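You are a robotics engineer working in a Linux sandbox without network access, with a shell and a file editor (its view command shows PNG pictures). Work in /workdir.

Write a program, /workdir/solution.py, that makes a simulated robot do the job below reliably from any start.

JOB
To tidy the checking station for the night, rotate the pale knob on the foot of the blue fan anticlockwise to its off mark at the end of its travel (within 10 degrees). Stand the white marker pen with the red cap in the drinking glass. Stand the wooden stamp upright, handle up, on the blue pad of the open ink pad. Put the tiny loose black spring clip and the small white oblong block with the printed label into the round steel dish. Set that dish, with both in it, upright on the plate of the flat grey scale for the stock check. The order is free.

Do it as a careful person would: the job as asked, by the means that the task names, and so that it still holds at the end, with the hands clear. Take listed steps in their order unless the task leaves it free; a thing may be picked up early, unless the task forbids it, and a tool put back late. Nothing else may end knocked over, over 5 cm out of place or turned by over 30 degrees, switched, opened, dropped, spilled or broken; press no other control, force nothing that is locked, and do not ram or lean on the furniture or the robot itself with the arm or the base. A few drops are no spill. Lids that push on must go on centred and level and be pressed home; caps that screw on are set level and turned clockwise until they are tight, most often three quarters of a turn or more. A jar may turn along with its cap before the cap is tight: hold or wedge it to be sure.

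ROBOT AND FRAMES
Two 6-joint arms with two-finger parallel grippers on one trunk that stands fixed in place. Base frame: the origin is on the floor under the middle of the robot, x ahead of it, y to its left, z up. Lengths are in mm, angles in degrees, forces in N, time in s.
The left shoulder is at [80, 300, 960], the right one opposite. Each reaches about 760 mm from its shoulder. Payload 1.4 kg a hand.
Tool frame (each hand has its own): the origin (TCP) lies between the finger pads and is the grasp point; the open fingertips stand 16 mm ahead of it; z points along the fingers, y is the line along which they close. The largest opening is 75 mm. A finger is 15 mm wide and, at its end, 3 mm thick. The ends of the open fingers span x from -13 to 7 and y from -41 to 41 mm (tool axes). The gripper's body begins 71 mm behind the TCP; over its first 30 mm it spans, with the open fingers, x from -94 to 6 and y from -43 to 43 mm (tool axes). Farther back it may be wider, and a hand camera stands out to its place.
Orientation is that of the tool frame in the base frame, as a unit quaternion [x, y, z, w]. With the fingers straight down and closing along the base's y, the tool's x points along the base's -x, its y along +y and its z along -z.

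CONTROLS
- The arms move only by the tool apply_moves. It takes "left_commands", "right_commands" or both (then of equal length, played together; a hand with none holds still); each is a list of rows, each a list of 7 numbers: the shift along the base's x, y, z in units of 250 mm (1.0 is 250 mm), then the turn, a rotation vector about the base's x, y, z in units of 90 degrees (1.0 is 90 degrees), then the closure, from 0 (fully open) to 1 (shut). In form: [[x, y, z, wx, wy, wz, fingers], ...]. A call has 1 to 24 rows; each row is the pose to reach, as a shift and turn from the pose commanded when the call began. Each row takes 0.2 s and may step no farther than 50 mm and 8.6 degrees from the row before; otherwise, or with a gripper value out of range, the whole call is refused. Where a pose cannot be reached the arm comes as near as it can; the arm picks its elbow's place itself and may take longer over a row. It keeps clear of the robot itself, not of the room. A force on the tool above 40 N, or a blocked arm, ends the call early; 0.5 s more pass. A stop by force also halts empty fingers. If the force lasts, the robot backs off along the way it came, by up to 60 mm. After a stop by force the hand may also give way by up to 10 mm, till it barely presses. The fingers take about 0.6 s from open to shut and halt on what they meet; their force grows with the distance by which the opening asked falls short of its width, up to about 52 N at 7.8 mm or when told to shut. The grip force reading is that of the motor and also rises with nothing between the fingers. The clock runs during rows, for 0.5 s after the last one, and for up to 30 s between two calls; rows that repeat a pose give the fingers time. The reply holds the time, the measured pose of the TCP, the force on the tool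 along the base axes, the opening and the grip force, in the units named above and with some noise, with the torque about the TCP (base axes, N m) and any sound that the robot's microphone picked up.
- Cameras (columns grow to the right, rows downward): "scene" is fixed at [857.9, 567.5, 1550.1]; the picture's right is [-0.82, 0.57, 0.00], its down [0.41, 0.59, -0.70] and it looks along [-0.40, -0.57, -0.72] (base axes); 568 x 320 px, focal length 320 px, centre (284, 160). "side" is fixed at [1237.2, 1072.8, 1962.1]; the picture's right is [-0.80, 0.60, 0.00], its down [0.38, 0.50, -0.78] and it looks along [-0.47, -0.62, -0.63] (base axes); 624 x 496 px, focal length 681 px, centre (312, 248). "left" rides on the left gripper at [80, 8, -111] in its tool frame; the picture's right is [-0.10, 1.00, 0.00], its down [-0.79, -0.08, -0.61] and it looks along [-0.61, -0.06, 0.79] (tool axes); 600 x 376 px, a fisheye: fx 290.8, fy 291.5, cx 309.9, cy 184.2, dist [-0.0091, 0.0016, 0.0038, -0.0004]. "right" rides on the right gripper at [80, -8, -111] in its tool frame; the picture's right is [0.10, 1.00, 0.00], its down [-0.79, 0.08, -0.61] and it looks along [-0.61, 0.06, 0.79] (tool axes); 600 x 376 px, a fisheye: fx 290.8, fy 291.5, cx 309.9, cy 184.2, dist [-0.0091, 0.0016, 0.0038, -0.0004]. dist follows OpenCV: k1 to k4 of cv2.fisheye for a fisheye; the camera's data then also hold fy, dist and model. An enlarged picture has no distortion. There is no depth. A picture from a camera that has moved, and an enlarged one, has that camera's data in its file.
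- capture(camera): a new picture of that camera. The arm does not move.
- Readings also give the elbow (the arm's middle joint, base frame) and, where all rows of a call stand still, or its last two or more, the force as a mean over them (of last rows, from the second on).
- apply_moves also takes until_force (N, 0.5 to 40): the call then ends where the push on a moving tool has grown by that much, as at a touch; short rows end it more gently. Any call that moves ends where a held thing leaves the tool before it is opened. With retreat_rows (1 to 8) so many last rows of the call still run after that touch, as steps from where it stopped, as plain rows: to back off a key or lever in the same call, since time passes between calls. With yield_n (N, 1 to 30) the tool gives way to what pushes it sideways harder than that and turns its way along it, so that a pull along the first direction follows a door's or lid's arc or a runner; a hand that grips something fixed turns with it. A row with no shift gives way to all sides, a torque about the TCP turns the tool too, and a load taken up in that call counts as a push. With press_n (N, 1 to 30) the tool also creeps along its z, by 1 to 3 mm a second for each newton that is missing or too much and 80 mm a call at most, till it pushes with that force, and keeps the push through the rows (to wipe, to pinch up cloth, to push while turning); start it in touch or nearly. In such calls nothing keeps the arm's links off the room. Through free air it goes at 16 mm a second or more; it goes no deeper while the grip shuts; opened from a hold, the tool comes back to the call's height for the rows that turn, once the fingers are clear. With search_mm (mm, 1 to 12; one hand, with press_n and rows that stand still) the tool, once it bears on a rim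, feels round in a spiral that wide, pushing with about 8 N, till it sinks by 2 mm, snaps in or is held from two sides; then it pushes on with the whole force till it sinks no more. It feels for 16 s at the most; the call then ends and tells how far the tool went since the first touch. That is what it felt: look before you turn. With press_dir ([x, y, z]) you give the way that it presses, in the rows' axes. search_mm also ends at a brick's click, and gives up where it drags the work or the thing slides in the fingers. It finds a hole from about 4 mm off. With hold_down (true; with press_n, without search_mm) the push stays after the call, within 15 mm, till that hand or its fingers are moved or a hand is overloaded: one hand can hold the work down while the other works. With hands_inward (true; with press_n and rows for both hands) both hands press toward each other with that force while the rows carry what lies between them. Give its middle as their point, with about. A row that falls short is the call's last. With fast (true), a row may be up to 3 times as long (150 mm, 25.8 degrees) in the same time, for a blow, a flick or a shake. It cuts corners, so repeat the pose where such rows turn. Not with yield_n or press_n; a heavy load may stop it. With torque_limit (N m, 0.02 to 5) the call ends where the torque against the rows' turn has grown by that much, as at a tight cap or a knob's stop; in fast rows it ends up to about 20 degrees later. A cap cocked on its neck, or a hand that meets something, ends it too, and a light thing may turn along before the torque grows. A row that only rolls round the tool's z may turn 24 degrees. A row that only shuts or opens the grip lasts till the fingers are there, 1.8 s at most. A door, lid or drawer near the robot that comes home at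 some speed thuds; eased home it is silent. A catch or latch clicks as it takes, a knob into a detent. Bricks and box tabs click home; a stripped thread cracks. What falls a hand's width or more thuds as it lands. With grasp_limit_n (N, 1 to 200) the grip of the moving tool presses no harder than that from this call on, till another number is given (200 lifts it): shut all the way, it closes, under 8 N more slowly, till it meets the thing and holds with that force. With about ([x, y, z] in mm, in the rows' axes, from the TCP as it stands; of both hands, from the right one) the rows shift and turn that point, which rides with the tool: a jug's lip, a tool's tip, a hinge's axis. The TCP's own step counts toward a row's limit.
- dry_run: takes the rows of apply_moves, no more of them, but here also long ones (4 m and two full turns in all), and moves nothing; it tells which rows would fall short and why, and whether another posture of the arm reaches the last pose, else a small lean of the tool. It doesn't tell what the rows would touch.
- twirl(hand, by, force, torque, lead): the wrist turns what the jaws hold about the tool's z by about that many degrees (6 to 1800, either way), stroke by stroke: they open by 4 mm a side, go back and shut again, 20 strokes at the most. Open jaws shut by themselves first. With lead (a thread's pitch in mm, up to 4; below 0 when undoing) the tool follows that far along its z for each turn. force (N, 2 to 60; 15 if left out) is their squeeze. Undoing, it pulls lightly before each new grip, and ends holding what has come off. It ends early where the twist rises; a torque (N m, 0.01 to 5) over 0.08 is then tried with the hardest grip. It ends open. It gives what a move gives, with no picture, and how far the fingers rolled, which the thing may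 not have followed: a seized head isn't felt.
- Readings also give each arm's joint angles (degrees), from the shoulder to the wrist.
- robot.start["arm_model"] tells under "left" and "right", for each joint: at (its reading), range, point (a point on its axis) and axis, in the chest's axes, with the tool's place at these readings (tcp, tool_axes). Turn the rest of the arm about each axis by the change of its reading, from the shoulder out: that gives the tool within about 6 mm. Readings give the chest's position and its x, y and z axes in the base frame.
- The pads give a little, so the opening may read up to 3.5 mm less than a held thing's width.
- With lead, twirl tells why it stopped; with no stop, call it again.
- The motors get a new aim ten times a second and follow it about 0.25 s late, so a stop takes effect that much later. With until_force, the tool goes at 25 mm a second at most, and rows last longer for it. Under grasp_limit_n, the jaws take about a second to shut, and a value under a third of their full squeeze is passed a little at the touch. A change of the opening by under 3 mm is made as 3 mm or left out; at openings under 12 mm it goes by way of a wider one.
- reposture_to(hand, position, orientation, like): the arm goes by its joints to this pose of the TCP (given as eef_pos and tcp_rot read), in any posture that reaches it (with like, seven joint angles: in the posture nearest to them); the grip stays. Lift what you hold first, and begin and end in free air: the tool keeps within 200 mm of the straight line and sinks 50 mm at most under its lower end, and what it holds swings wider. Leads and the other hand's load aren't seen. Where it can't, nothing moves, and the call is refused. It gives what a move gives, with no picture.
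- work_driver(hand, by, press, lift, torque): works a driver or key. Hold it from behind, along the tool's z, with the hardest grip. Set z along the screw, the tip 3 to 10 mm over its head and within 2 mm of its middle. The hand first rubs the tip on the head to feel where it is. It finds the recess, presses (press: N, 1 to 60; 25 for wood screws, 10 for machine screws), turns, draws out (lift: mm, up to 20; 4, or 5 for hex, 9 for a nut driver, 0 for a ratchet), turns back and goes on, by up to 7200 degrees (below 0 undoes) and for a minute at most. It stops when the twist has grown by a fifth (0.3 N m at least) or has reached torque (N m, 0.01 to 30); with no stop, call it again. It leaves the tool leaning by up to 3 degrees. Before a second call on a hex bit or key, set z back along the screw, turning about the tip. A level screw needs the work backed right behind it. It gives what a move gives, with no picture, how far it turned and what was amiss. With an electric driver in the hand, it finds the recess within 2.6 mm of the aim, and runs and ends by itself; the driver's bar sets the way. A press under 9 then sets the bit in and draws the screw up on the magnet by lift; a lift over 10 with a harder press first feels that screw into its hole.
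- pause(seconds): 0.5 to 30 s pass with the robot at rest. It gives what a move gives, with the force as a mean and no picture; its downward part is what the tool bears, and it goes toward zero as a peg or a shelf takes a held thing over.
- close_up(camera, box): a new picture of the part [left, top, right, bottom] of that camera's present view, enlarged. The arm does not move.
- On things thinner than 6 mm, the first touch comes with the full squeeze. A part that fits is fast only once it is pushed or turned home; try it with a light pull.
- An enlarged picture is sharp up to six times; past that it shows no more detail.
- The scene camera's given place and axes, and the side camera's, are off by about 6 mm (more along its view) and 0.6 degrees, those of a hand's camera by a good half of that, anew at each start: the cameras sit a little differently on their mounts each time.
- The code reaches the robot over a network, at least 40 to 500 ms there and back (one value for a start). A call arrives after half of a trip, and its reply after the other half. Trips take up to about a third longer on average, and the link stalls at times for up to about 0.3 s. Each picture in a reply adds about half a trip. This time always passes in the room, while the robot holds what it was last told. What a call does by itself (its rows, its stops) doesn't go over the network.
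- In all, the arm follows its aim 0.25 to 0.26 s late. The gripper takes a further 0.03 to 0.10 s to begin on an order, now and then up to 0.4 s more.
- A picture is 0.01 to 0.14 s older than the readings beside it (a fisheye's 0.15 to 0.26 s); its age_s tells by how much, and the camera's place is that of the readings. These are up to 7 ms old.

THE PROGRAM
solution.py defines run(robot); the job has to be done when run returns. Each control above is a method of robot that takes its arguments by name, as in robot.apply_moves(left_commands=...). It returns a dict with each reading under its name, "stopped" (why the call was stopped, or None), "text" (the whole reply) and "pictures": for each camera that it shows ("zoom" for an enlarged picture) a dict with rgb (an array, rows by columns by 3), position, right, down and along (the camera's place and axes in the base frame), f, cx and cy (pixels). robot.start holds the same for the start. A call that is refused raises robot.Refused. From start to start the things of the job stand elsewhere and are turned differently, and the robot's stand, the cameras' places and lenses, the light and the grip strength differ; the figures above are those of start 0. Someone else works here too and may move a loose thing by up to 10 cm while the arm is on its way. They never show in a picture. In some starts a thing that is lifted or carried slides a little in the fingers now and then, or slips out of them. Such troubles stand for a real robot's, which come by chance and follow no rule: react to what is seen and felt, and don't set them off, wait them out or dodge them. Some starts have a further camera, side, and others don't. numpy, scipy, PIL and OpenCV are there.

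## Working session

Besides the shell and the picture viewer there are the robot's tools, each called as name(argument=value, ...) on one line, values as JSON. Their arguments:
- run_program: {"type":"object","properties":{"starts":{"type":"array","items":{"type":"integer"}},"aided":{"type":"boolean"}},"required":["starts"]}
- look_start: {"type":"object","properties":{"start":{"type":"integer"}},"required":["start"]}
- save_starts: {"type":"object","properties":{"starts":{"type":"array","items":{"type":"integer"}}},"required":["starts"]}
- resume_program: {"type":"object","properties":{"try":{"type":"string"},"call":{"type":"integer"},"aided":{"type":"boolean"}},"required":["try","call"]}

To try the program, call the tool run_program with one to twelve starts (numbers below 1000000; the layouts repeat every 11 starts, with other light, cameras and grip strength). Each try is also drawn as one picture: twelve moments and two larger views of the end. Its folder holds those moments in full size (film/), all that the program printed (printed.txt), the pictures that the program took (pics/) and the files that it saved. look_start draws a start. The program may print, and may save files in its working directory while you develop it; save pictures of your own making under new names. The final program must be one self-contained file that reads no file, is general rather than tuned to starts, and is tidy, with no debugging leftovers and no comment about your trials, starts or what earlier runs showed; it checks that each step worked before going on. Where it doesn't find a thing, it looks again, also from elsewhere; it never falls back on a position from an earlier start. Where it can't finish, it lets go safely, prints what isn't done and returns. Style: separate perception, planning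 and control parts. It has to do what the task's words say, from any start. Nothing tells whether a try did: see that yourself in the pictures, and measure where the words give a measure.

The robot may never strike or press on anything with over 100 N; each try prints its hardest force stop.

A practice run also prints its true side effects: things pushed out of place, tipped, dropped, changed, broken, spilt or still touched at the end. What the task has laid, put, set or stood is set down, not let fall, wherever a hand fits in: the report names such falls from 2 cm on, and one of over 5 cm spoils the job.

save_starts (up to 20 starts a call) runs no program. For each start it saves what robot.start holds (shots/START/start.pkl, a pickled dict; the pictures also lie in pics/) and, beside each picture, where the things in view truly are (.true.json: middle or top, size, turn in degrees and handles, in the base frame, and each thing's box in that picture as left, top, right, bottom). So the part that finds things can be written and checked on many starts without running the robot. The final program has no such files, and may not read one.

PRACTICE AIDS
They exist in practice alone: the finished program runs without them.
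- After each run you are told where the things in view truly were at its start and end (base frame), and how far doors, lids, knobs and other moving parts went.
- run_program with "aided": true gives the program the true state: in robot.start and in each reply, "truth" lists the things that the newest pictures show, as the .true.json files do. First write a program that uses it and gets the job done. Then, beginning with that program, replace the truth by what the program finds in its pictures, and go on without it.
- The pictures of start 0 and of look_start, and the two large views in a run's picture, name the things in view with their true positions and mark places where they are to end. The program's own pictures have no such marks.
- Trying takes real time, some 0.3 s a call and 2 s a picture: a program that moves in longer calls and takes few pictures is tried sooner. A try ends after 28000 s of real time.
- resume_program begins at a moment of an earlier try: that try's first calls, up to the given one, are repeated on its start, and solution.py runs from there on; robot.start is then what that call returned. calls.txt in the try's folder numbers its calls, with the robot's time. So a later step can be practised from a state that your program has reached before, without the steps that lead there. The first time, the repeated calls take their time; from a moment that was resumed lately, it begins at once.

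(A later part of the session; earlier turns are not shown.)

```bash
cd /workdir && cat src/c_things.py | head -430
```

```text
# ======================================================================================================
# Perception: the things, and how they are found
# ======================================================================================================

class Box:
    """A box with rounded upright edges."""

    def __init__(self, low, high, rounding=1.0, colour=None):
        self.middle, self.half = np.add(high, low) / 2, np.subtract(high, low) / 2
        self.rounding, self.colour = rounding, colour
        core = self.half - (rounding, rounding, 0)
        self.vertices = (self.middle + box_corners(-core, core)[:, None] + circle(rounding, 0, 12)).reshape(-1, 3)

    def distance(self, points):
        over = np.abs(points - self.middle) - self.half + (self.rounding, self.rounding, 0)
        sideways = np.hypot(*np.moveaxis(np.maximum(over[..., :2], 0), -1, 0)) + np.minimum(over[..., :2].max(-1), 0)
        sideways, upward = sideways - self.rounding, over[..., 2]
        return np.hypot(np.maximum(sideways, 0), np.maximum(upward, 0)) + np.minimum(np.maximum(sideways, upward), 0)


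class Lathe:
    """A convex profile of (radius, height) points, spun about the z axis of a pose; filled to the axis unless hollow."""

    def __init__(self, profile, colour=None, pose=np.eye(4), hollow=False):
        profile = np.array(profile, float)
        self.colour, self.to_local = colour, inverse(pose)
        self.vertices = apply(pose, np.vstack([circle(radius, height, 32) for radius, height in profile]))
        section = profile if hollow else np.vstack([profile, profile * (-1, 1)])
        angles = np.arange(16) * np.pi / 8
        self.normals = np.vstack([ConvexHull(section).equations[:, :2], np.c_[np.cos(angles), np.sin(angles)]])
        self.normals = self.normals[hollow | (self.normals[:, 0] > -1e-6)]
        self.limits = np.max(section @ self.normals.T, 0)

    def distance(self, points):
        local = apply(self.to_local, points)
        flat = np.stack([np.hypot(local[..., 0], local[..., 1]), local[..., 2]], -1)
        return np.max(flat @ self.normals.T - self.limits, -1)


@dataclass(eq=False)
class Kind:
    """What a thing looks like, with its origin under its middle when it rests as usual."""

    name: str
    parts: list
    period: float = 2 * np.pi
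    rim: tuple = None
    tumbled: tuple = ()
    proof: float = 0.5

    def __post_init__(self):
        self.vertices = np.vstack([part.vertices for part in self.parts])
        self.vertices = self.vertices[ConvexHull(self.vertices).vertices]
        self.shown = [part for part in self.parts if part.colour]
        points = circle(*self.rim[:2]) if self.rim else np.vstack([part.vertices for part in self.shown])
        self.corners = box_corners(points.min(0), points.max(0))
        self.middle = self.corners.mean(0)
        self.radius = np.linalg.norm(points - self.middle, axis=-1).max()
        self.box = box_corners(self.vertices.min(0), self.vertices.max(0))

    @cached_property
    def skin(self):
        """Points spread over the outside."""
        edges = self.vertices[ConvexHull(self.vertices).simplices[:, :2]]
        points = np.vstack([self.vertices, *np.linspace(edges[:, 0], edges[:, 1], 12)])
        cells = np.round((points - self.middle) / max(self.radius / 6, 4))
        return points[np.unique(cells, axis=0, return_index=True)[1]]

    def rest(self, tumble=np.eye(4)):
        """The thing's pose over the origin, when it has been turned over in some way."""
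        return moved(tumble, -apply(tumble, self.middle[None])[0] * (1, 1, 0) - apply(tumble, self.vertices)[:, 2].min() * Z)


@dataclass(eq=False)
class Thing:
    kind: Kind
    pose: np.ndarray
    quality: float = 1.0
    views: list = field(default_factory=list)
    exposure: float = 0.0

    @property
    def place(self):
        return self.pose[:3, 3]

    @property
    def middle(self):
        return apply(self.pose, self.kind.middle[None])[0]

    @property
    def tilt(self):
        return np.arccos(np.clip(self.pose[2, 2], -1, 1))

    def distance(self, points):
        local = apply(inverse(self.pose), points)
        return np.min([part.distance(local) for part in self.kind.parts], 0)


ALONG_X = turn(Y, np.pi / 2)
PEN_AXIS = shift(9 * Z) @ ALONG_X
FAN_AXIS = shift([32, 0, 265]) @ ALONG_X
KNOB_SEAT = shift(65 * X)
KNOB_TOP, RIDGE = 50.0, np.array([15.5, 4.5, 61.3])
PAN_CENTRE, PAD_CENTRE = np.array([18.0, 0, 18]), np.array([0, 0, 14.0])
DISH_FLOOR, GLASS_FLOOR, STAMP_BALL = 13.5, 10.0, 63.0

BLOCK = Kind("block", [Box((-37, -18, 1), (37, 18, 21), 3, "grey"), Box((-36.5, -17.5, 0), (36.5, 17.5, 21)),
                       Box((-36.5, -17.5, 21), (36.5, 17.5, 22), 3, "pale")], np.pi, tumbled=(turn(X, np.pi / 2),))
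CLIP = Kind("clip", [Box((-15, -2.3, 0.4), (4, 1.2, 13.6), 0.3, "black"), Box((3, -1.8, 0.4), (14, 1.6, 13.6), 0.3, "black"),
                     Box((13, -1, 1), (19.5, 1.7, 13), 0.8, "black"),
                     *(Lathe([(3.3, low), (3.3, low + 1.8)], "black", shift([-15, 2.8, 0])) for low in (0, 12.2))],
            tumbled=(turn(X, np.pi), turn(X, 1.62), turn(X, -1.44)))
PEN = Kind("pen", [Lathe([(8.4, -67.5), (8.4, -59)], "red", PEN_AXIS), Lathe([(8.4, -59), (8.4, 20)], "pale", PEN_AXIS),
                   Lathe([(9.2, 23), (9.2, 64), (7, 67.5)], "red", PEN_AXIS)])
STAMP = Kind("stamp", [Box((-31, -15, 5), (31, 15, 19), 3, "orange"), Box((-30, -15, 0), (30, 15, 5)),
                       Lathe([(8.5, 19), (7.5, 36)], "orange"),
                       Lathe([(7.5, 36), (13.5, 52), (15.5, 62), (14.5, 69), (10.5, 75), (4, 78)], "orange")],
             np.pi, tumbled=(turn(X, np.pi / 2), turn(Y, 106 * DEG)))
DISH = Kind("dish", [Lathe([(60, 0), (66, DISH_FLOOR)]), Lathe([(64, 8), (66, 8), (75, 42), (72, 42)], hollow=True)],
            0, rim=(74, 42, "glint"), proof=0.55)
GLASS = Kind("glass", [Lathe([(34, 0), (35, GLASS_FLOOR)]), Lathe([(31, 0), (34, 0), (40, 92), (37, 92)], hollow=True)],
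             0, rim=(38.8, 92, "dark line"), proof=0.4)
PAD = Kind("ink pad", [Box((-31.5, -50.5, 13.5), (31.5, 50.5, 14), 1, "blue"), Box((-36, -55, 0), (36, 55, 15)),
                       Box((38, -54, 0), (108, 54, 6), 1, "grey")])
SCALE = Kind("scale", [Box((-110, -85, 13), (110, 85, 18), 15, "pale"), Box((-108, -83, 0), (108, 83, 13), 15),
                       Box((-99, -30, 18), (-75, 30, 18.2), 1, "green"), Box((-97, -66, 18), (-75, -44, 21), 10)])
FAN = Kind("fan", [Lathe([(104, 3), (104, 12), (85, 20), (28, 36)], "blue"), Lathe([(34.5, 10), (34.5, 36)], "blue", KNOB_SEAT),
                   Lathe([(24, 36), (17, 120)], "blue"), Lathe([(16, 36), (14, KNOB_TOP)], "pale", KNOB_SEAT),
                   Lathe([(20, 120), (20, 230)]), Lathe([(55, -142), (55, -40)], None, FAN_AXIS),
                   Box((-220, -70, 0), (-95, 70, 15)),
                   Lathe([(60, -55), (110, -40), (136, -6), (136, 6), (122, 28), (90, 47), (35, 58)], None, FAN_AXIS)])
KNOB = Kind("knob", [Lathe([(15.8, 36), (14, KNOB_TOP)], "grey"),
                     Box((-RIDGE[0], -RIDGE[1], KNOB_TOP), RIDGE, 2, "grey")], np.pi)
COUNTER = Kind("counter", [Box((-29, -35, 2), (29, 35, 44), 6, "green"), Box((-32, -48, 0), (32, 48, 2)),
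                           Lathe([(12, 55), (12, 61)], "pale", shift([2, 11, 0])),
                           Lathe([(7.5, 54), (7.5, 59)], "red", shift([2, -21, 0])), Box((-12, -30, 44), (16, 25, 56), 12)],
               proof=0.4)


FLOORS = {SCALE: PAN_CENTRE[2], PAD: PAD_CENTRE[2], DISH: DISH_FLOOR}


def level_under(points, things):
    """The height of what a thing would rest on, if it were let down at some points."""
    level = np.full(points.shape[:-1], BENCH)
    for thing in things:
        if thing.kind in FLOORS:
            floor = thing.place[2] + FLOORS[thing.kind]
            level = np.where(thing.distance(points * (1, 1, 0) + (floor - 2) * Z) < 0, np.maximum(level, floor), level)
    return level


def ramp(values, low, high):
    return np.clip((values - low) / (high - low), 0, 1)


def likeness(tints, colour):
    """From 0 to 1: how well tints (log brightness, red over green, green over blue) match a colour."""
    light, red, yellow = np.moveaxis(tints, -1, 0)
    warmth, green = red + yellow, yellow - red
    neutral = ramp(warmth, 0.28, 0.13) * ramp(warmth, -0.5, -0.25)
    return {"pale": lambda: neutral * ramp(light, 0.1, 0.35),
            "grey": lambda: neutral,
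            "green": lambda: neutral * ramp(green, 0.05, 0.12),
            "black": lambda: ramp(light + 2 * warmth, 0.25, -0.1) * ramp(light, 0.15, -0.1) * ramp(warmth, -0.5, -0.25),
            "red": lambda: ramp(green, -0.25, -0.5) * ramp(red, 0.3, 0.5),
            "blue": lambda: ramp(warmth, -0.25, -0.55),
            "orange": lambda: ramp(warmth + green + light / 4, 0.52, 0.72) * ramp(green, -0.1, 0),
            "wood": lambda: ramp(warmth, 0.12, 0.25) * ramp(green, 0.12, 0.06) * ramp(light, -0.9, -0.6)}[colour]()


def outline(kind, pose, eye, spacing):
    """Points on the edges that a thing shows to an eye, their outward normals and the colours inside of them."""
    if kind.rim:
        count = int(2 * np.pi * kind.rim[0] / spacing)
        points = apply(pose, circle(*kind.rim[:2], count))
        return points, unit(np.cross(np.roll(points, -1, 0) - np.roll(points, 1, 0), points - eye)), np.full(count, kind.rim[2])
    ahead = apply(pose, kind.middle[None])[0] - eye
    axes = np.linalg.svd(ahead[None])[2][1:]

    def flat(points):
        return (points - eye) @ axes.T * (ahead @ ahead) / np.maximum((points - eye) @ ahead, 1.0)[:, None]

    parts = [apply(pose, part.vertices) for part in kind.shown]
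    hulls = [ConvexHull(flat(vertices)) for vertices in parts]
    edges = []
    for part, vertices, hull in zip(kind.shown, parts, hulls):
        loop = vertices[np.r_[hull.vertices, hull.vertices[0]]]
        marks = np.r_[0, np.cumsum(np.linalg.norm(np.diff(flat(loop), axis=0), axis=-1))]
        along = np.linspace(0, marks[-1], int(marks[-1] / spacing) + 4, endpoint=False) + 0.01
        index = np.searchsorted(marks, along) - 1
        steps = loop[index + 1] - loop[index]
        points = loop[index] + steps * ((along - marks[index]) / np.diff(marks)[index])[:, None]
        normals = unit(np.cross(steps, points - eye))
        normals *= np.sign(np.sum(normals * (points - vertices.mean(0)), -1, keepdims=True))
        keep = np.ones(len(points), bool)
        for other, cover in zip(kind.shown, hulls):
            if other is not part and (other.colour == part.colour or other.vertices[:, 2].mean() > part.vertices[:, 2].mean() + 1):
                keep &= np.max(flat(points + 1.5 * normals) @ cover.equations[:, :2].T + cover.equations[:, 2], -1) > 0
        edges.append((points[keep], normals[keep], np.full(keep.sum(), part.colour)))
    return [np.concatenate(column) for column in zip(*edges)]


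def edge_evidence(view, points, normals, colours, reach):
    """For each edge point and each offset along its normal: how much the picture shows that edge there."""
    pixel = np.linalg.norm(points.mean(0) - view.place) / view.focal[0]
    step = max(reach / 16, 0.6 * pixel, 0.2)
    width = max(int(round((1.6 + pixel) / step)), 2)
    offsets = step * np.arange(-int(reach / step) - 1 - width, int(reach / step) + 2 + width)
    pixels = view.project(points[:, None] + offsets[:, None] * normals[:, None])
    tints, clear = view.tints(pixels, step / pixel), sample(view.clear, pixels) > 0.99
    windows = np.lib.stride_tricks.sliding_window_view
    light = windows(tints[..., 0], 2 * width + 1, 1)
    if colours[0] == "dark line":
        evidence = ramp(np.minimum(light[..., 0], light[..., -1]) - light[..., width - 1:width + 2].mean(-1), 0.03, 0.25)
    elif colours[0] == "glint":
        change = np.linalg.norm(np.diff(tints * (1, 1.5, 1.5), axis=1), axis=-1)
        evidence = np.tanh(np.maximum(windows(change, 2 * width, 1) @ np.hanning(2 * width + 2)[1:-1] - 0.08, 0) / 0.35)
    else:
        match = np.zeros(clear.shape)
        for colour in set(colours):
            match[colours == colour] = likeness(tints[colours == colour], colour)
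        by_colour = 0.65 * (1 - match[:, -width:].mean(1, keepdims=True))
        match, tints = windows(match, 2 * width + 1, 1), windows(tints, 2 * width + 1, 1)
        inside, outside = match[..., :width].mean(-1), match[..., -width:].mean(-1)
        contrast = np.linalg.norm(tints[..., :width].mean(-1) - tints[..., -width:].mean(-1), axis=-1)
        evidence = by_colour * np.maximum(inside - outside, 0) + (1 - by_colour) * inside * np.tanh(contrast / 0.3)
    seen = windows(clear, 2 * width + 1, 1).all(-1)
    return offsets[width:-width], evidence * seen, seen[:, seen.shape[1] // 2], pixel


def sightlines(thing, view, others, reach):
    """A thing's edge points that a view can see, with the evidence along their normals."""
    points, normals, colours = outline(thing.kind, thing.pose, view.place, np.clip(thing.kind.radius / 9, 2, 7))
    offsets, evidence, seen, pixel = edge_evidence(view, points, normals, colours, reach)
    for other in others:
        if passes_near(view.place, thing, other):
            way = points[:, None] + np.linspace(0.03, 0.9, 30)[:, None] * (view.place - points)[:, None]
            seen &= other.distance(way).min(-1) > 0
    return points[seen], normals[seen], offsets, evidence[seen], seen.mean(), pixel


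def passes_near(eye, thing, other):
    way = np.linspace(thing.middle, eye, 12)
    return other.kind is not GLASS and other.distance(way).min() < thing.kind.radius + 20


LEVEL = np.diag([25, 25, 0, 0, 0, 0.5])
FREE = np.diag([25, 25, 25, 0.4, 0.4, 0.5])


def fit(thing, views, others=(), reaches=(10, 5, 2.5), freedom=LEVEL):
    """The thing, moved to where its edges lie on those in the views, and rated by how much of them shows.

    The rows of freedom are the shifts and turns (about its middle) by which it is likely to be off.
    """
    thing = Thing(thing.kind, thing.pose, 0.0, list(views))
    views = [view for view in views if view.shows(apply(thing.pose, thing.kind.corners))]
    used = np.zeros(len(freedom))
    for reach in reaches if views else ():
        equations = [edge_equations(thing, view, others, reach) for view in views]
        slopes, misses, weights = (np.concatenate(column) for column in zip(*equations))
        slopes, step = slopes @ freedom.T, np.zeros(len(freedom))
        for tolerance in np.geomspace(reach, max(reach / 6, 0.6), 5):
            weighted = slopes.T * weights / (1 + ((misses - slopes @ step) / tolerance) ** 2) ** 2
            step = np.linalg.solve(weighted @ slopes + np.eye(len(step)), weighted @ misses - used)
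        used += step
        thing.pose = moved(pivoted(thing.pose, thing.middle, step @ freedom[:, 3:]), step @ freedom[:, :3])
    shown = 0.0
    for view in views:
        _, _, offsets, evidence, share, pixel = sightlines(thing, view, others, 2.0)
        if share > 0.25:
            shown += evidence[:, np.abs(offsets) < 1.2 + pixel / 2].max(1).mean() * share / (0.5 + pixel)
            thing.exposure += share / (0.5 + pixel)
    thing.quality = shown / max(thing.exposure, 0.25)
    return thing


def edge_equations(thing, view, others, reach):
    """How a thing's edge points move across their edges with its pose, how far they should, and how surely."""
    points, normals, offsets, evidence, share, pixel = sightlines(thing, view, others, reach)
    favoured = evidence * (1 - 0.4 * (offsets / offsets[-1]) ** 2)
    peak = evidence ** 3 * (np.abs(offsets - offsets[favoured.argmax(1), None]) < 1.0 + pixel)
    weights = favoured.max(1) ** 2 / (0.5 + pixel ** 2) * 16 * share / max(len(points), 1)
    return np.c_[normals, np.cross(points - thing.middle, normals)], peak @ offsets / (peak.sum(1) + 1e-9), weights


def best_fit(kind, poses, views, others=(), reach=10, freedom=LEVEL):
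    """The best of the fits that start from many guesses."""
    rough = sorted((fit(Thing(kind, pose), views, others, (reach,), freedom) for pose in poses), key=rating)
    return max((fit(thing, views, others, (0.7 * reach, 0.4 * reach, 2), freedom) for thing in rough[-4:]), key=rating)


def rating(thing):
    return thing.quality


class Plans:
    """Views laid over each other as seen from above, to search a part of the bench in."""

    def __init__(self, views, low, high):
        self.views, self.grid = views, Grid(np.array(low, float), np.array(high, float), 2.0)
        self.layers = {}

    def layer(self, colour, height):
        """How much the views agree on a colour at each place of some height."""
        key = colour, int(round(height / 4))
        if key not in self.layers:
            stations = {}
            for view in self.views:
                pixels, coarseness = view.plan_pixels(self.grid, height)
                weight = cv2.erode(sample(view.clear, pixels), square(3)) * (coarseness < 6) / (1 + coarseness ** 2 / 4)
                if view.place[2] > height + 25 and weight.any():
                    match = self.likeness(view.tints(pixels, 1.5 / np.median(coarseness[weight > 0])), colour)
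                    known = stations.get(view.station, 0 * weight[None])
                    stations[view.station] = np.where(weight > known[0], [weight, weight * np.log(match + 0.15)], known)
            weights, total = np.sum([*stations.values(), np.zeros((2, *self.grid.shape), np.float32)], 0)
            layer = (np.exp(total / (weights + 1e-6)) - 0.15) * weights / (weights + 0.05)
            self.layers[key] = self.small_spots(layer) if colour == "black" else layer
        return self.layers[key]

    def small_spots(self, layer):
        """A layer without its long patches, such as leads, edges and shadows."""
        _, labels, boxes, _ = cv2.connectedComponentsWithStats((layer > 0.22).astype(np.uint8))
        long = np.hypot(boxes[:, 2], boxes[:, 3]) * self.grid.cell > 75
        long[0] = False
        return layer * (1 - cv2.dilate(long[labels].astype(np.uint8), square(5)))

    @staticmethod
    def likeness(tints, colour):
        light = np.ascontiguousarray(tints[..., 0])
        if colour == "dark line":
            return ramp(cv2.morphologyEx(light, cv2.MORPH_BLACKHAT, square(5)), 0.05, 0.3)
        if colour == "glint":
            return ramp(cv2.morphologyEx(light, cv2.MORPH_GRADIENT, square(2)), 0.08, 0.45)
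        return likeness(tints, colour)

    def patterns(self, kind, pose):
        """For each coloured part: its colour, its height and a kernel that answers to its plan."""
        half = int((kind.radius + np.linalg.norm(kind.middle[:2]) + 16) / self.grid.cell)
        places = self.grid.cell * np.mgrid[-half:half + 1, -half:half + 1].transpose(1, 2, 0)
        if kind.rim:
            off = np.abs(np.linalg.norm(places, axis=-1) - kind.rim[0])
            yield kind.rim[2], kind.rim[1], (off < 1.6) / np.sum(off < 1.6) - (np.abs(off - 7) < 3) / np.sum(np.abs(off - 7) < 3)
        for part in kind.shown:
            vertices = apply(pose, part.vertices)
            if np.ptp(vertices[:, 2]) < 60:
                walls = ConvexHull(vertices[:, :2]).equations
                off = np.max(places @ walls[:, :2].T + walls[:, 2], -1)
                inside, around = off < 0, (off > 3) & (off < 12)
                yield part.colour, vertices[:, 2].mean(), inside / inside.sum() - around / around.sum()

    def guesses(self, kind, rest, level, others, count):
        """The likeliest poses of a thing that rests in some way on a level."""
        period = kind.period if rest[2, 2] > 0.99 else 2 * np.pi
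        yaws = np.arange(0, max(period, 0.01), np.clip(7 / kind.radius, 0.1, 0.26))
        poses = turn(Z, yaws) @ rest
        scores = np.array([np.mean([cv2.filter2D(self.layer(colour, level + height), -1, kernel.astype(np.float32))
                                    for colour, height, kernel in self.patterns(kind, pose)], 0) for pose in poses])
        if level == BENCH:
            span = int(2 * (kind.radius + 30) / self.grid.cell)
            scores *= ramp(cv2.blur(self.layer("wood", BENCH), (span, span)), 0.03, 0.15)
        cells = np.argwhere(scores.max(0) > 0.06)
        feet = np.insert(self.grid.places(cells), 2, level + 5, 1)
        wrong = np.abs(level_under(feet, others) - level) > 2
        for other in others:
            wrong |= other.distance(feet) < 4
        scores[(slice(None), *cells[wrong].T)] = 0
        for _ in range(count):
            index, row, column = np.unravel_index(scores.argmax(), scores.shape)
            if scores[index, row, column] > 0.06:
                yield Thing(kind, moved(poses[index], np.r_[self.grid.places((row, column)), level]), scores[index, row, column])
            alike = np.abs(wrap(yaws - yaws[index], max(period, 0.01))) < 0.6
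            scores[alike, max(row - 6, 0):row + 7, max(column - 6, 0):column + 7] = 0

    def find(self, kind, others, level=BENCH, tumbled=False):
        """The best match for a kind of thing where no other thing is; None if there is no good one."""
        found = []
        for rest in [kind.rest(tumble) for tumble in kind.tumbled] if tumbled else [np.eye(4)]:
            for guess in self.guesses(kind, rest, level, others, 12):
                if len(found) < 3 or max(thing.quality for thing in found) < 0.72:
                    found.append(fit(guess, best_views(guess, self.views), others, (8, 5, 3, 2)))
        best = max(found, key=lambda thing: thing.quality, default=None)
        return best if best and best.quality > kind.proof else None


def best_views(thing, views, count=5):
    """The views that show a thing largest, one from each station."""
    corners = apply(thing.pose, thing.kind.corners)
    size = {view: view.shows(corners) ** 2 * view.focal[0] / np.linalg.norm(thing.middle - view.place) for view in views}
    best = {view.station: view for view in sorted(size, key=size.get) if size[view] > 0}
    return sorted(best.values(), key=size.get, reverse=True)[:count]



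class Clutter:
    """Places amid the bench where no view shows its wood and no known thing stands: something low lies there."""

    TOP = BENCH + 45

    def __init__(self, views, things):
        self.grid = Grid(np.array([200.0, -700.0]), np.array([920.0, 760.0]), 4.0)
        wood, seen = np.zeros((2, *self.grid.shape), np.float32)
        for view in views:
            pixels, coarseness = view.plan_pixels(self.grid, BENCH)
            shown = (sample(view.clear, pixels) > 0.99) & (coarseness < 8)
            wood += shown * likeness(view.tints(pixels, 2), "wood")
            seen += shown
        free = (wood > 0.5) & (wood > 0.15 * seen)
        bench = np.zeros(self.grid.shape, np.uint8)
        fill_hull(bench, np.argwhere(cv2.erode(free.astype(np.uint8), square(9)))[:, ::-1], 1)
        cells = np.argwhere(bench & ~free & (seen > 0))
        for thing in things:
            cells = cells[thing.distance(np.insert(self.grid.places(cells), 2, BENCH + 12, 1)) > 30]
        covered = np.zeros(self.grid.shape, np.uint8)
        covered[tuple(cells.T)] = 1
        covered = cv2.morphologyEx(covered, cv2.MORPH_OPEN, square(7))
        self.away = np.minimum(cv2.distanceTransform(1 - covered, cv2.DIST_L2, 5) * self.grid.cell, 200)

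    def distance(self, points):
        columns, rows = np.moveaxis(np.clip(self.grid.pixels(points).round(), 0, np.array(self.grid.shape[::-1]) - 1), -1, 0)
        away, above = self.away[rows.astype(int), columns.astype(int)], points[..., 2] - self.TOP
        return np.where(away > 0, np.hypot(away, np.maximum(above, 0)), above)


class Workplace:
    """Keeps track of the things on the bench."""

    KINDS = (FAN, SCALE, DISH, PAD, COUNTER, GLASS, BLOCK, PEN, STAMP, CLIP)
    LOW, HIGH = np.array([290, -540]), np.array([840, 560])
```

```bash
cd /workdir && sed -n 428,521p src/c_things.py && cat src/d_planning.py
```

```text
    KINDS = (FAN, SCALE, DISH, PAD, COUNTER, GLASS, BLOCK, PEN, STAMP, CLIP)
    LOW, HIGH = np.array([290, -540]), np.array([840, 560])

    def __init__(self):
        self.things = {}
        self.clutter = None

    def others(self, kind):
        return [thing for thing in self.things.values() if thing.kind is not kind]

    def survey(self, views):
        """Looks all over the bench for the things that are not known yet."""
        plans = Plans(views, self.LOW, self.HIGH)
        for kind in self.KINDS:
            if kind not in self.things:
                self.search(kind, plans)
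        self.clutter = Clutter(views, self.things.values())

    def search(self, kind, plans):
        """Looks for a thing on the bench and on other things, standing as usual or fallen over."""
        others = self.others(kind)
        levels = [BENCH] + [thing.place[2] + FLOORS[thing.kind] for thing in others if thing.kind in FLOORS and kind.radius < 80]
        found = []
        for tumbled, level in itertools.product((False, True), levels):
            if all(thing.quality < kind.proof + 0.1 for thing in found):
                found += filter(None, [plans.find(kind, others, level, tumbled)])
        if found:
            self.things[kind] = max(found, key=lambda thing: thing.quality)
        return bool(found)

    def search_near(self, kind, views, reach=170):
        spot = self.things[kind].middle[:2]
        return self.search(kind, Plans(views, np.maximum(spot - reach, self.LOW), np.minimum(spot + reach, self.HIGH)))

    def confirm(self, kind, views, hiding=()):
        """Whether new views show a thing about where it was. If they do, its pose is brought up to date."""
        thing = fit(self.things[kind], views, [*self.others(kind), *hiding], (10, 5, 3, 2))
        if thing.quality > kind.proof:
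            self.things[kind] = thing
        return thing.quality > kind.proof

    def confirm_pen_in_glass(self, views):
        foot, others = self.things[GLASS].place + (GLASS_FLOOR + 4) * Z, self.others(PEN)
        ends, leans, ways = combinations((-1, 1), degrees(0, 32, 16), degrees(0, 330, 30))
        poses = shift(foot - 36 * np.tan(leans)[:, None] * heading(ways)) @ turn(Z, ways) @ turn(Y, leans) @ pen_on_end(ends)
        guesses = sorted((fit(Thing(PEN, pose), views, others, (12,), np.eye(6)[[0, 1, 3, 4]]) for pose in poses),
                         key=lambda thing: -thing.quality)
        pen = max((fit(guess, views, others, (8, 4, 2), np.eye(6)) for guess in guesses[:4]), key=lambda thing: thing.quality)
        if pen.quality > PEN.proof:
            self.things[PEN] = pen
        return pen.quality > PEN.proof

    def read_knob(self, views):
        """The knob, and how far its ridge stands clockwise of the off mark, which lies toward the fan's stem."""
        fan = self.things[FAN]
        knob = max((fit(Thing(KNOB, fan.pose @ KNOB_SEAT @ turn(Z, angle)), views, (), (5, 3, 2, 1.5))
                    for angle in degrees(0, 160, 20)), key=lambda thing: thing.quality)
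        if knob.quality < KNOB.proof:
            raise Trouble("the fan's knob cannot be made out")
        return knob, wrap(yaw_of(fan.pose) - yaw_of(knob.pose) - 70 * DEG, np.pi) + 70 * DEG

    def is_placed(self, kind, home):
        """Whether a thing, as last seen, is where it belongs."""
        thing, home = self.things[kind], self.things[home]
        lowest = apply(inverse(home.pose) @ thing.pose, kind.vertices)
        lowest, middle = lowest[lowest[:, 2].argmin()], apply(inverse(home.pose), thing.middle[None])[0]
        if kind is PEN:
            return np.hypot(*lowest[:2]) < 40 and abs(thing.pose[2, 0]) > 0.7
        if kind is STAMP:
            return thing.tilt < 10 * DEG and np.all(np.abs(middle[:2]) < (14, 22)) and lowest[2] > 7
        if kind is DISH:
            return np.all(np.abs(middle - PAN_CENTRE)[:2] < 18) and lowest[2] > 9
        return np.hypot(*middle[:2]) < 62 and middle[2] < 42


def pen_on_end(upper_end):
    """The pen's pose when it stands at the origin with its cap up (1) or down (-1)."""
    return shift(67.5 * Z) @ turn(Y, -upper_end * np.pi / 2) @ shift(-9 * Z)


def fit_load(load, tool, views):
    """A held thing, in the tool's frame, where views show it. It may have slid, swung or sagged between the pads."""
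    expected, pads, (x, y, z) = tool @ load.pose, apply(tool, PAD_SPOT[None])[0], tool[:3, :3].T
    turns = np.array([0.09 * x, 0.12 * y, 0.07 * z])
    freedom = np.block([[np.array([2.5 * x, y, 2.5 * z]), np.zeros((3, 3))],
                        [np.cross(turns, apply(expected, load.kind.middle[None]) - pads), turns]])
    seen = fit(Thing(load.kind, expected), views, (), (5, 3, 2), freedom)
    if seen.quality < 0.8:
        slides, swings, sags = combinations((0, 8), degrees(-72, 72, 12), degrees(-7, 7, 7))
        poses = pivoted(moved(expected, slides[:, None] * unit(y[2] * y - Z)), pads, swings[:, None] * y + sags[:, None] * x)
        other = best_fit(load.kind, poses, views, (), 7, freedom)
        seen = other if other.quality > max(seen.quality + 0.08, 0.6) else seen
    return Thing(load.kind, inverse(tool) @ seen.pose, seen.quality)
# ======================================================================================================
# Planning
# ======================================================================================================

def strain(value, least, enough):
    """A cost that is 0 from enough on, 1 at the least that will do, and endless below that."""
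    return np.where(value < least, np.inf, np.clip((enough - value) / (enough - least), 0, 1) ** 2)


def bearing(hand, points):
    """The direction in which points lie from an arm's base."""
    return np.arctan2(*np.moveaxis(points - hand.chain.points[0], -1, 0)[1::-1])


class Obstacles:
    """Tells how near an arm comes to the things on the bench."""

    FAR = 70.0

    def __init__(self, things, clutter):
        self.things, self.clutter = list(things), clutter

    def without(self, kind):
        return Obstacles([thing for thing in self.things if thing.kind is not kind], self.clutter)

    def distance(self, points):
        nearest = np.minimum(self.clutter.distance(points), self.FAR)
        for thing in self.things:
            box = apply(thing.pose, thing.kind.box)
            close = np.all((points > box.min(0) - self.FAR) & (points < box.max(0) + self.FAR), -1)
            nearest[close] = np.minimum(nearest[close], thing.distance(points[close]))
        return nearest

    def gaps(self, hand, joints, opening, load=None, floor=None):
        """The gap left by an arm's body, and that left by its fingers and their load, which may come down on a floor."""
        centres, radii = hand.body.bulk(joints)
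        body = np.min(np.minimum(self.distance(centres), centres[..., 2] - BENCH) - radii, -1)
        points = np.vstack([finger_points(opening), apply(load.pose, load.kind.skin) if load else np.empty((0, 3))])
        points = apply(hand.chain.forward(joints), points)
        if floor is not None:
            points[..., 2] = np.maximum(points[..., 2], floor + 12)
        return body, np.minimum(self.distance(points), points[..., 2] - BENCH).min(-1)

    def cost(self, hand, poses, opening, load=None, floor=None):
        """How awkward each straight way is; poses holds a row of tool poses for each way."""
        joints, room = hand.solve(poses)
        cost = 2 * strain(room.min(-1), 0.5 * DEG, 12 * DEG)
        fine = np.isfinite(cost)
        if fine.any():
            body, fingers = self.gaps(hand, joints[fine], opening, load, floor)
            cost[fine] += 4 * strain(body.min(-1), 4, 25) + 4 * strain(fingers.min(-1), 1.5, 10)
        return cost


def ways_in(poses, approaches):
    """For each tool pose, a few poses on the straight way to it from an offset."""
    return moved(poses[:, None], np.array([0, 0.25, 0.55, 1])[:, None] * approaches[:, None])


def lowest_finger(poses, opening):
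    return apply(poses, finger_points(opening, -20))[..., 2].min(-1)


# ---- Looking ------------------------------------------------------------------------------------------

def plan_look(hand, target, size, obstacles, taken=()):
    """A tool pose from which the hand's camera sees a point from near and above, and not as from the places taken."""
    yaws, pitches, rolls, aims, ranges = combinations(bearing(hand, target) + degrees(-60, 60, 20), degrees(-20, 70, 10),
                                                      degrees(-90, 90, 30), degrees(20, 28, 8), (60 + 1.5 * size) * np.array([1, 1.25, 1.6]) + 90)
    poses = tool_axes(yaws, pitches, rolls)
    rays = np.einsum("nab,nb->na", poses[:, :3, :3], np.c_[-np.sin(aims), 0 * aims, np.cos(aims)])
    eyes = target - ranges[:, None] * rays
    poses[:, :3, 3] = eyes - poses[:, :3, :3] @ hand.lens[:3, 3]
    joints, room = hand.solve(poses)
    cost = (3 * strain(room, 3 * DEG, 18 * DEG) + 4 * strain(-rays[:, 2], 0.3, 0.95) + ranges / 250 + 0.2 * np.abs(rolls)
            + 0.1 * np.abs(joints - hand.joints).sum(-1))
    for place in taken:
        cost += 2 * ramp(rays @ unit(target - place), 0.82, 1)
    best = np.argsort(cost)[:300]
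    best = best[np.isfinite(cost[best])]
    sight = np.linspace(target + (size + 5) * -rays[best], eyes[best], 14, axis=1)
    cost = (cost[best] + 3 * strain(np.minimum(*obstacles.gaps(hand, joints[best], FULL_OPENING)), 18, 40)
            + 3 * ramp(obstacles.without(GLASS).distance(sight).min(-1), 12, 0))
    return (poses[best[cost.argmin()]], cost.min()) if np.isfinite(cost).any() else (None, np.inf)


# ---- Picking up and setting down ----------------------------------------------------------------------

@dataclass
class Handling:
    """How a kind of thing is held: pinches are rows of a point, a closing axis and a width, in its own frame."""

    pinches: list
    margin: float
    force: float
    tilts: np.ndarray
    weight: float
    keep_level: bool = False


def rim_pinch(angle):
    outward = heading(angle)
    return np.r_[70.5 * outward + 31 * Z, unit(outward - 0.25 * Z), 3]


HANDLING = {
    BLOCK: Handling([np.r_[0, 0, 11, Y, 36], np.r_[0, 0, 11, Z, 22]], 11, 35, degrees(-24, 24, 4), 0.5),
    CLIP: Handling([np.r_[-1, -1, 7, Y, 4], np.r_[-3, -1, 7, Z, 12]], 11, 30, degrees(-24, 24, 4), 0),
    PEN: Handling([np.r_[end, 0, 9, 0, np.cos(a), np.sin(a), 17.5] for end in (-40, 40) for a in degrees(0, 170, 10)],
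                  11, 35, np.zeros(1), 0.2),
    STAMP: Handling([np.r_[STAMP_BALL * Z - 2 * Z, heading(a), 31] for a in degrees(0, 170, 10)], 12, 35,
                    degrees(-16, 16, 8), 0.4, True),
    DISH: Handling([rim_pinch(a) for a in degrees(0, 350, 10)], 12, 200, degrees(-5, 5, 5), 1.5, True)}
PAD_SPOT = np.array([-3.0, 0, 4])
RELEASE_PLAY = 16.0


@dataclass
class Grasp:
    """A way to take a thing. The load is the thing as it then sits in the tool's frame."""

    pose: np.ndarray
    approach: np.ndarray
    width: float
    opening: float
    floor: float
    load: Thing
    cost: float


@dataclass
class Release:
    pose: np.ndarray
    approach: np.ndarray
    cost: float


def pinch_poses(thing, pinch, tilts, floor, opening):
    """Tool poses for a pinch, how the thing would sit in the shut fingers for each, and how poor that hold is."""
    point, axis, width = apply(thing.pose, pinch[None, :3])[0], thing.pose[:3, :3] @ pinch[3:6], pinch[6]
    down = unit(axis[2] * axis - Z)
    frame = np.eye(4)
    frame[:3, :3] = np.transpose([np.cross(axis, down), axis, down])
    flips, leans, tilts = combinations((0, np.pi), degrees(-60, 60, 5), tilts)
    square_on = frame @ turn(Z, flips) @ turn(Y, leans)
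    poses = square_on @ turn(X, tilts)
    poses[:, :3, 3] = point - poses[:, :3, :3] @ PAD_SPOT
    raised = np.maximum(floor + 1.5 - lowest_finger(poses, opening), 0)
    poses[:, 2, 3] += raised
    spots = apply(inverse(poses), point[None])[:, 0]
    bite = 16 - spots[:, 2] - width / 2 * np.abs(np.tan(tilts)) * (thing.kind is BLOCK)
    loads = inverse(poses) @ thing.pose
    if thing.kind is not STAMP:
        loads = shift(spots) @ turn(X, tilts) @ shift(-spots) @ loads
    loads = moved(loads, -spots * Y)
    edge = np.minimum(FINGER_EDGE - spots[:, 0], spots[:, 0] + 23 - spots[:, 2])
    cost = 2 * strain(bite, 1, 9) + 2 * strain(edge, 1.5, 7) + (tilts / (20 * DEG)) ** 2 + 0.3 * leans ** 2
    return poses, loads, cost + strain(-poses[:, 2, 2], 0.3, 0.8)


def plan_grasps(hand, thing, obstacles):
    """The ways for a hand to take a thing, the best first."""
    handling, grasps = HANDLING[thing.kind], []
    floor = apply(thing.pose, thing.kind.vertices)[:, 2].min()
    for pinch in handling.pinches:
        if abs(thing.pose[2, :3] @ pinch[3:6]) < 0.55:
            opening = pinch[6] + 2 * handling.margin
            poses, loads, own = pinch_poses(thing, pinch, handling.tilts, floor, opening)
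            fine = np.isfinite(own) & (hand.solve(poses)[1] > 0)
            for slant, extra in ((0.6, 0), (1.2, 0.1), (0, 0.2)) if fine.any() else ():
                approaches = 60 * unit((1 - slant) * Z - slant * poses[fine, :3, 2])
                costs = own[fine] + extra + obstacles.cost(hand, ways_in(poses[fine], approaches), opening, None, floor)
                grasps += [Grasp(pose, approach, pinch[6], opening, floor, Thing(thing.kind, load), cost)
                           for pose, approach, load, cost in zip(poses[fine], approaches, loads[fine], costs) if cost < np.inf]
    return sorted(grasps, key=lambda grasp: grasp.cost)


def goals(grasp, home):
    """Poses in which a held thing would be rightly placed, a cost for each, and how high to come in from."""
    load, foot = grasp.load, home.place
    if load.kind is PEN:
        leans, ways, spins = combinations(degrees(0, 16, 8), degrees(0, 315, 45), degrees(0, 345, 15))
        gripped_end = np.sign(inverse(load.pose)[0, 3])
        feet = foot + (GLASS_FLOOR + 9 * np.sin(leans))[:, None] * Z - 55 * np.tan(leans)[:, None] * heading(ways)
        poses = shift(feet) @ turn(Z, ways) @ turn(Y, leans) @ turn(Z, spins - ways) @ pen_on_end(gripped_end)
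        wanted = (leans > 0) | (ways == 0)
        return poses[wanted], (2 * leans + 0.3 * (gripped_end < 0))[wanted], 100.0
    if load.kind is STAMP:
        halves, skews = combinations((-np.pi / 2, np.pi / 2), degrees(-30, 30, 5))
        return home.pose @ shift(PAD_CENTRE) @ turn(Z, halves + skews), (skews / (20 * DEG)) ** 2, 25.0
    if load.kind is DISH:
        poses = home.pose @ shift(PAN_CENTRE) @ turn(Z, degrees(0, 355, 5))
        return poses, np.zeros(len(poses)), 16.0
    small = load.kind is CLIP
    offsets = np.vstack([np.zeros(3), circle(30 if small else 20, 0, 8)])
    rest = max((load.kind.rest(tumble) for tumble in (np.eye(4), *load.kind.tumbled)),
               key=lambda pose: pose[2, :3] @ (grasp.pose @ load.pose)[2, :3])
    tips = degrees(-36, 36, 12) if small else degrees(-10, 10, 10)
    yaws, spots, nods, rolls = combinations(degrees(0, 340, 20), np.arange(len(offsets)), tips, degrees(-12, 12, 12))
    poses = turn(Z, yaws) @ turn(Y, nods) @ turn(X, rolls) @ rest
    sunk = apply(poses, load.kind.vertices)[..., 2].min(-1, keepdims=True)
    costs = (1 if small else 4) * np.hypot(nods, rolls) + 0.3 * (spots == 0)
    return moved(poses, foot + (DISH_FLOOR - sunk) * Z + offsets[spots]), costs, 50.0


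def plan_release(hand, grasp, home, obstacles):
    """The best way to set down what a grasp holds; None if there is none."""
    load = grasp.load
    targets, own, height = goals(grasp, home)
    poses = targets @ inverse(load.pose)
    floor = apply(targets[0], load.kind.vertices)[:, 2].min()
    opening = grasp.width + RELEASE_PLAY
    own = own + strain(lowest_finger(poses, opening) - floor, -4, 1)
    if HANDLING[load.kind].keep_level:
        own += 0.2 * np.abs(hand.solve(poses)[0] - hand.solve(grasp.pose)[0])[:, 5] ** 2
    approaches = np.tile(height * Z, (len(poses), 1))
    obstacles = obstacles.without(load.kind)
    best = np.argsort(own + 2 * strain(hand.solve(poses)[1], 0.5 * DEG, 12 * DEG))[:500]
    best = best[np.argsort(own[best] + obstacles.cost(hand, poses[best, None], opening, load, floor))[:40]]
    costs = own[best] + obstacles.cost(hand, ways_in(poses[best], approaches[best]), opening, load, floor)
    index = best[costs.argmin()]
    return Release(poses[index], approaches[index], costs.min()) if costs.min() < np.inf else None


def plan_transfer(hand, thing, home, obstacles):
    """The grasp and the release that together cost least, and that cost."""
    best, tried = (None, None, np.inf), []
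    for grasp in plan_grasps(hand, thing, obstacles):
        if grasp.cost >= best[2] or len(tried) > 40:
            break
        if not any(np.linalg.norm((grasp.pose - other)[:3] * (1, 1, 1, 0.01)) < 0.3 for other in tried):
            tried.append(grasp.pose)
            release = plan_release(hand, grasp, home, obstacles)
            if release and grasp.cost + release.cost < best[2]:
                best = grasp, release, grasp.cost + release.cost
    return best


# ---- The knob -----------------------------------------------------------------------------------------

@dataclass
class Stroke:
    """Shut fingertips push the knob's ridge round by its near end. Angles are the way that this end points."""

    axis: np.ndarray
    start: float
    end: float
    axes: np.ndarray

    TIP = np.array([2.0, 0, 13.0])
    SPOT = np.array([11.0, -RIDGE[1] - 3.5, 0])

    def pose(self, angle, gap=0.0):
        """The tool's pose when it touches the ridge at some angle, or stays behind it by a gap."""
        tip = self.axis + turn(Z, angle)[..., :3, :3] @ (self.SPOT - gap * Y) - self.axes[..., :3, :3] @ self.TIP
        tip[..., 2] = self.axis[2] + KNOB_TOP + 4.5 - lowest_finger(self.axes, 0.0)
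        return shift(tip) @ self.axes

    def angle(self, pose):
        """The angle that the ridge must have come to, with the tool at a pose."""
        tip = apply(pose, self.TIP[None])[0] - self.axis
        angle = np.arctan2(tip[1], tip[0]) + np.arcsin(min(-self.SPOT[1] / np.hypot(*tip[:2]), 1))
        return self.end + wrap(angle - self.end)

    def standby(self):
        return moved(self.pose(self.start, 6), 14 * Z - 30 * self.axes[..., :3, 2] * (1, 1, 0))


def plan_stroke(hand, knob, setting, obstacles):
    """The best way for a hand to push the knob anticlockwise by its setting, and its cost."""
    ahead = bearing(hand, knob.place)
    start = ahead - np.pi / 2 - setting / 2
    start += wrap(yaw_of(knob.pose) - start, np.pi)
    yaws, pitches, rolls = combinations(degrees(-35, 35, 5), degrees(30, 72, 3), degrees(-45, 45, 15))
    all_ways = Stroke(knob.place, start, start + setting, tool_axes(ahead + yaws, pitches, rolls))
    poses = np.stack([all_ways.standby(), *(all_ways.pose(start + share * (setting + 15 * DEG)) for share in (0, 0.5, 1))], 1)
    askew = wrap(ahead + yaws - start - setting / 2 - np.pi / 2)
    costs = obstacles.cost(hand, poses, 0.0, None, knob.place[2] + RIDGE[2]) + askew ** 2 + rolls ** 2 + 0.5 * pitches
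    return Stroke(knob.place, start, start + setting, all_ways.axes[costs.argmin()]), costs.min()


# ---- Routes -------------------------------------------------------------------------------------------

def rest_pose(hand):
    """Where a hand waits, out of the way of the other hand and of the cameras."""
    outward = np.sign(hand.chain.points[0, 1])
    return shift([230, outward * 430, 1000]) @ tool_axes(outward * 35 * DEG, 20 * DEG)


def swing(hand, start, end, level):
    """Joint angles from one tool pose to another, and the room along them. A level swing keeps the tool's lean."""
    (first, last), rooms = hand.solve(np.array([start, end]))
    shares = np.linspace(0, 1, 4 + int(np.abs(last - first).max() / (3 * DEG)))
    if not level:
        return first + shares[:, None] * (last - first), rooms[1:]
    base = hand.chain.points[0]
    about_base = shift(base) @ turn(Z, shares * (bearing(hand, end[:3, 3]) - bearing(hand, start[:3, 3]))) @ shift(-base)
    return hand.solve(about_base @ between(start, inverse(about_base[-1]) @ end, shares))


def detours(hand, start, end):
    """Rows of poses to pass through between two poses, from the lowest and shortest on."""
    def over(pose, height, drawn_in):
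        return moved(pose, max(height - pose[2, 3], 0) * Z - drawn_in * heading(bearing(hand, pose[:3, 3])))

    yield []
    low = min(start[2, 3], end[2, 3])
    for rise, drawn_in in itertools.product((15, 30, 50, 75, 105, 140, 190), (0, 50, 120)):
        first, second = over(start, low + rise, drawn_in), over(end, low + rise, drawn_in)
        yield from ([first], [second], [first, second])
    for drawn_in in (0, 60, 130):
        yield [over(start, start[2, 3] + 40, drawn_in), rest_pose(hand), over(end, end[2, 3] + 40, drawn_in)]


def plan_route(hand, end, obstacles, opening, load=None):
    """Legs of joint angles that take the tool to a pose, well clear of everything."""
    start, level = hand.pose, bool(load) and HANDLING[load.kind].keep_level
    ends = hand.solve(np.array([start, end]))[0]
    at_ends = np.minimum(*obstacles.gaps(hand, ends, opening, load))
    for wanted in (14 if load else 25, 7):
        for stops in detours(hand, start, end):
            poses = [start, *stops, end]
            legs, rooms = zip(*(swing(hand, a, b, level) for a, b in zip(poses, poses[1:]) if not np.allclose(a, b) or len(poses) == 2))
            if np.concatenate(rooms).min() > -1 * DEG:
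                path = np.vstack(legs)
                travel = np.linalg.norm(hand.chain.forward(path)[:, None, :3, 3] - [start[:3, 3], end[:3, 3]], axis=-1)
                needed = np.minimum(wanted, np.min(at_ends - 2 + 0.08 * travel, -1))
                if np.all(np.minimum(*obstacles.gaps(hand, path, opening, load)) >= needed):
                    return legs
    raise Trouble(f"no free way for the {hand.side} arm")
```

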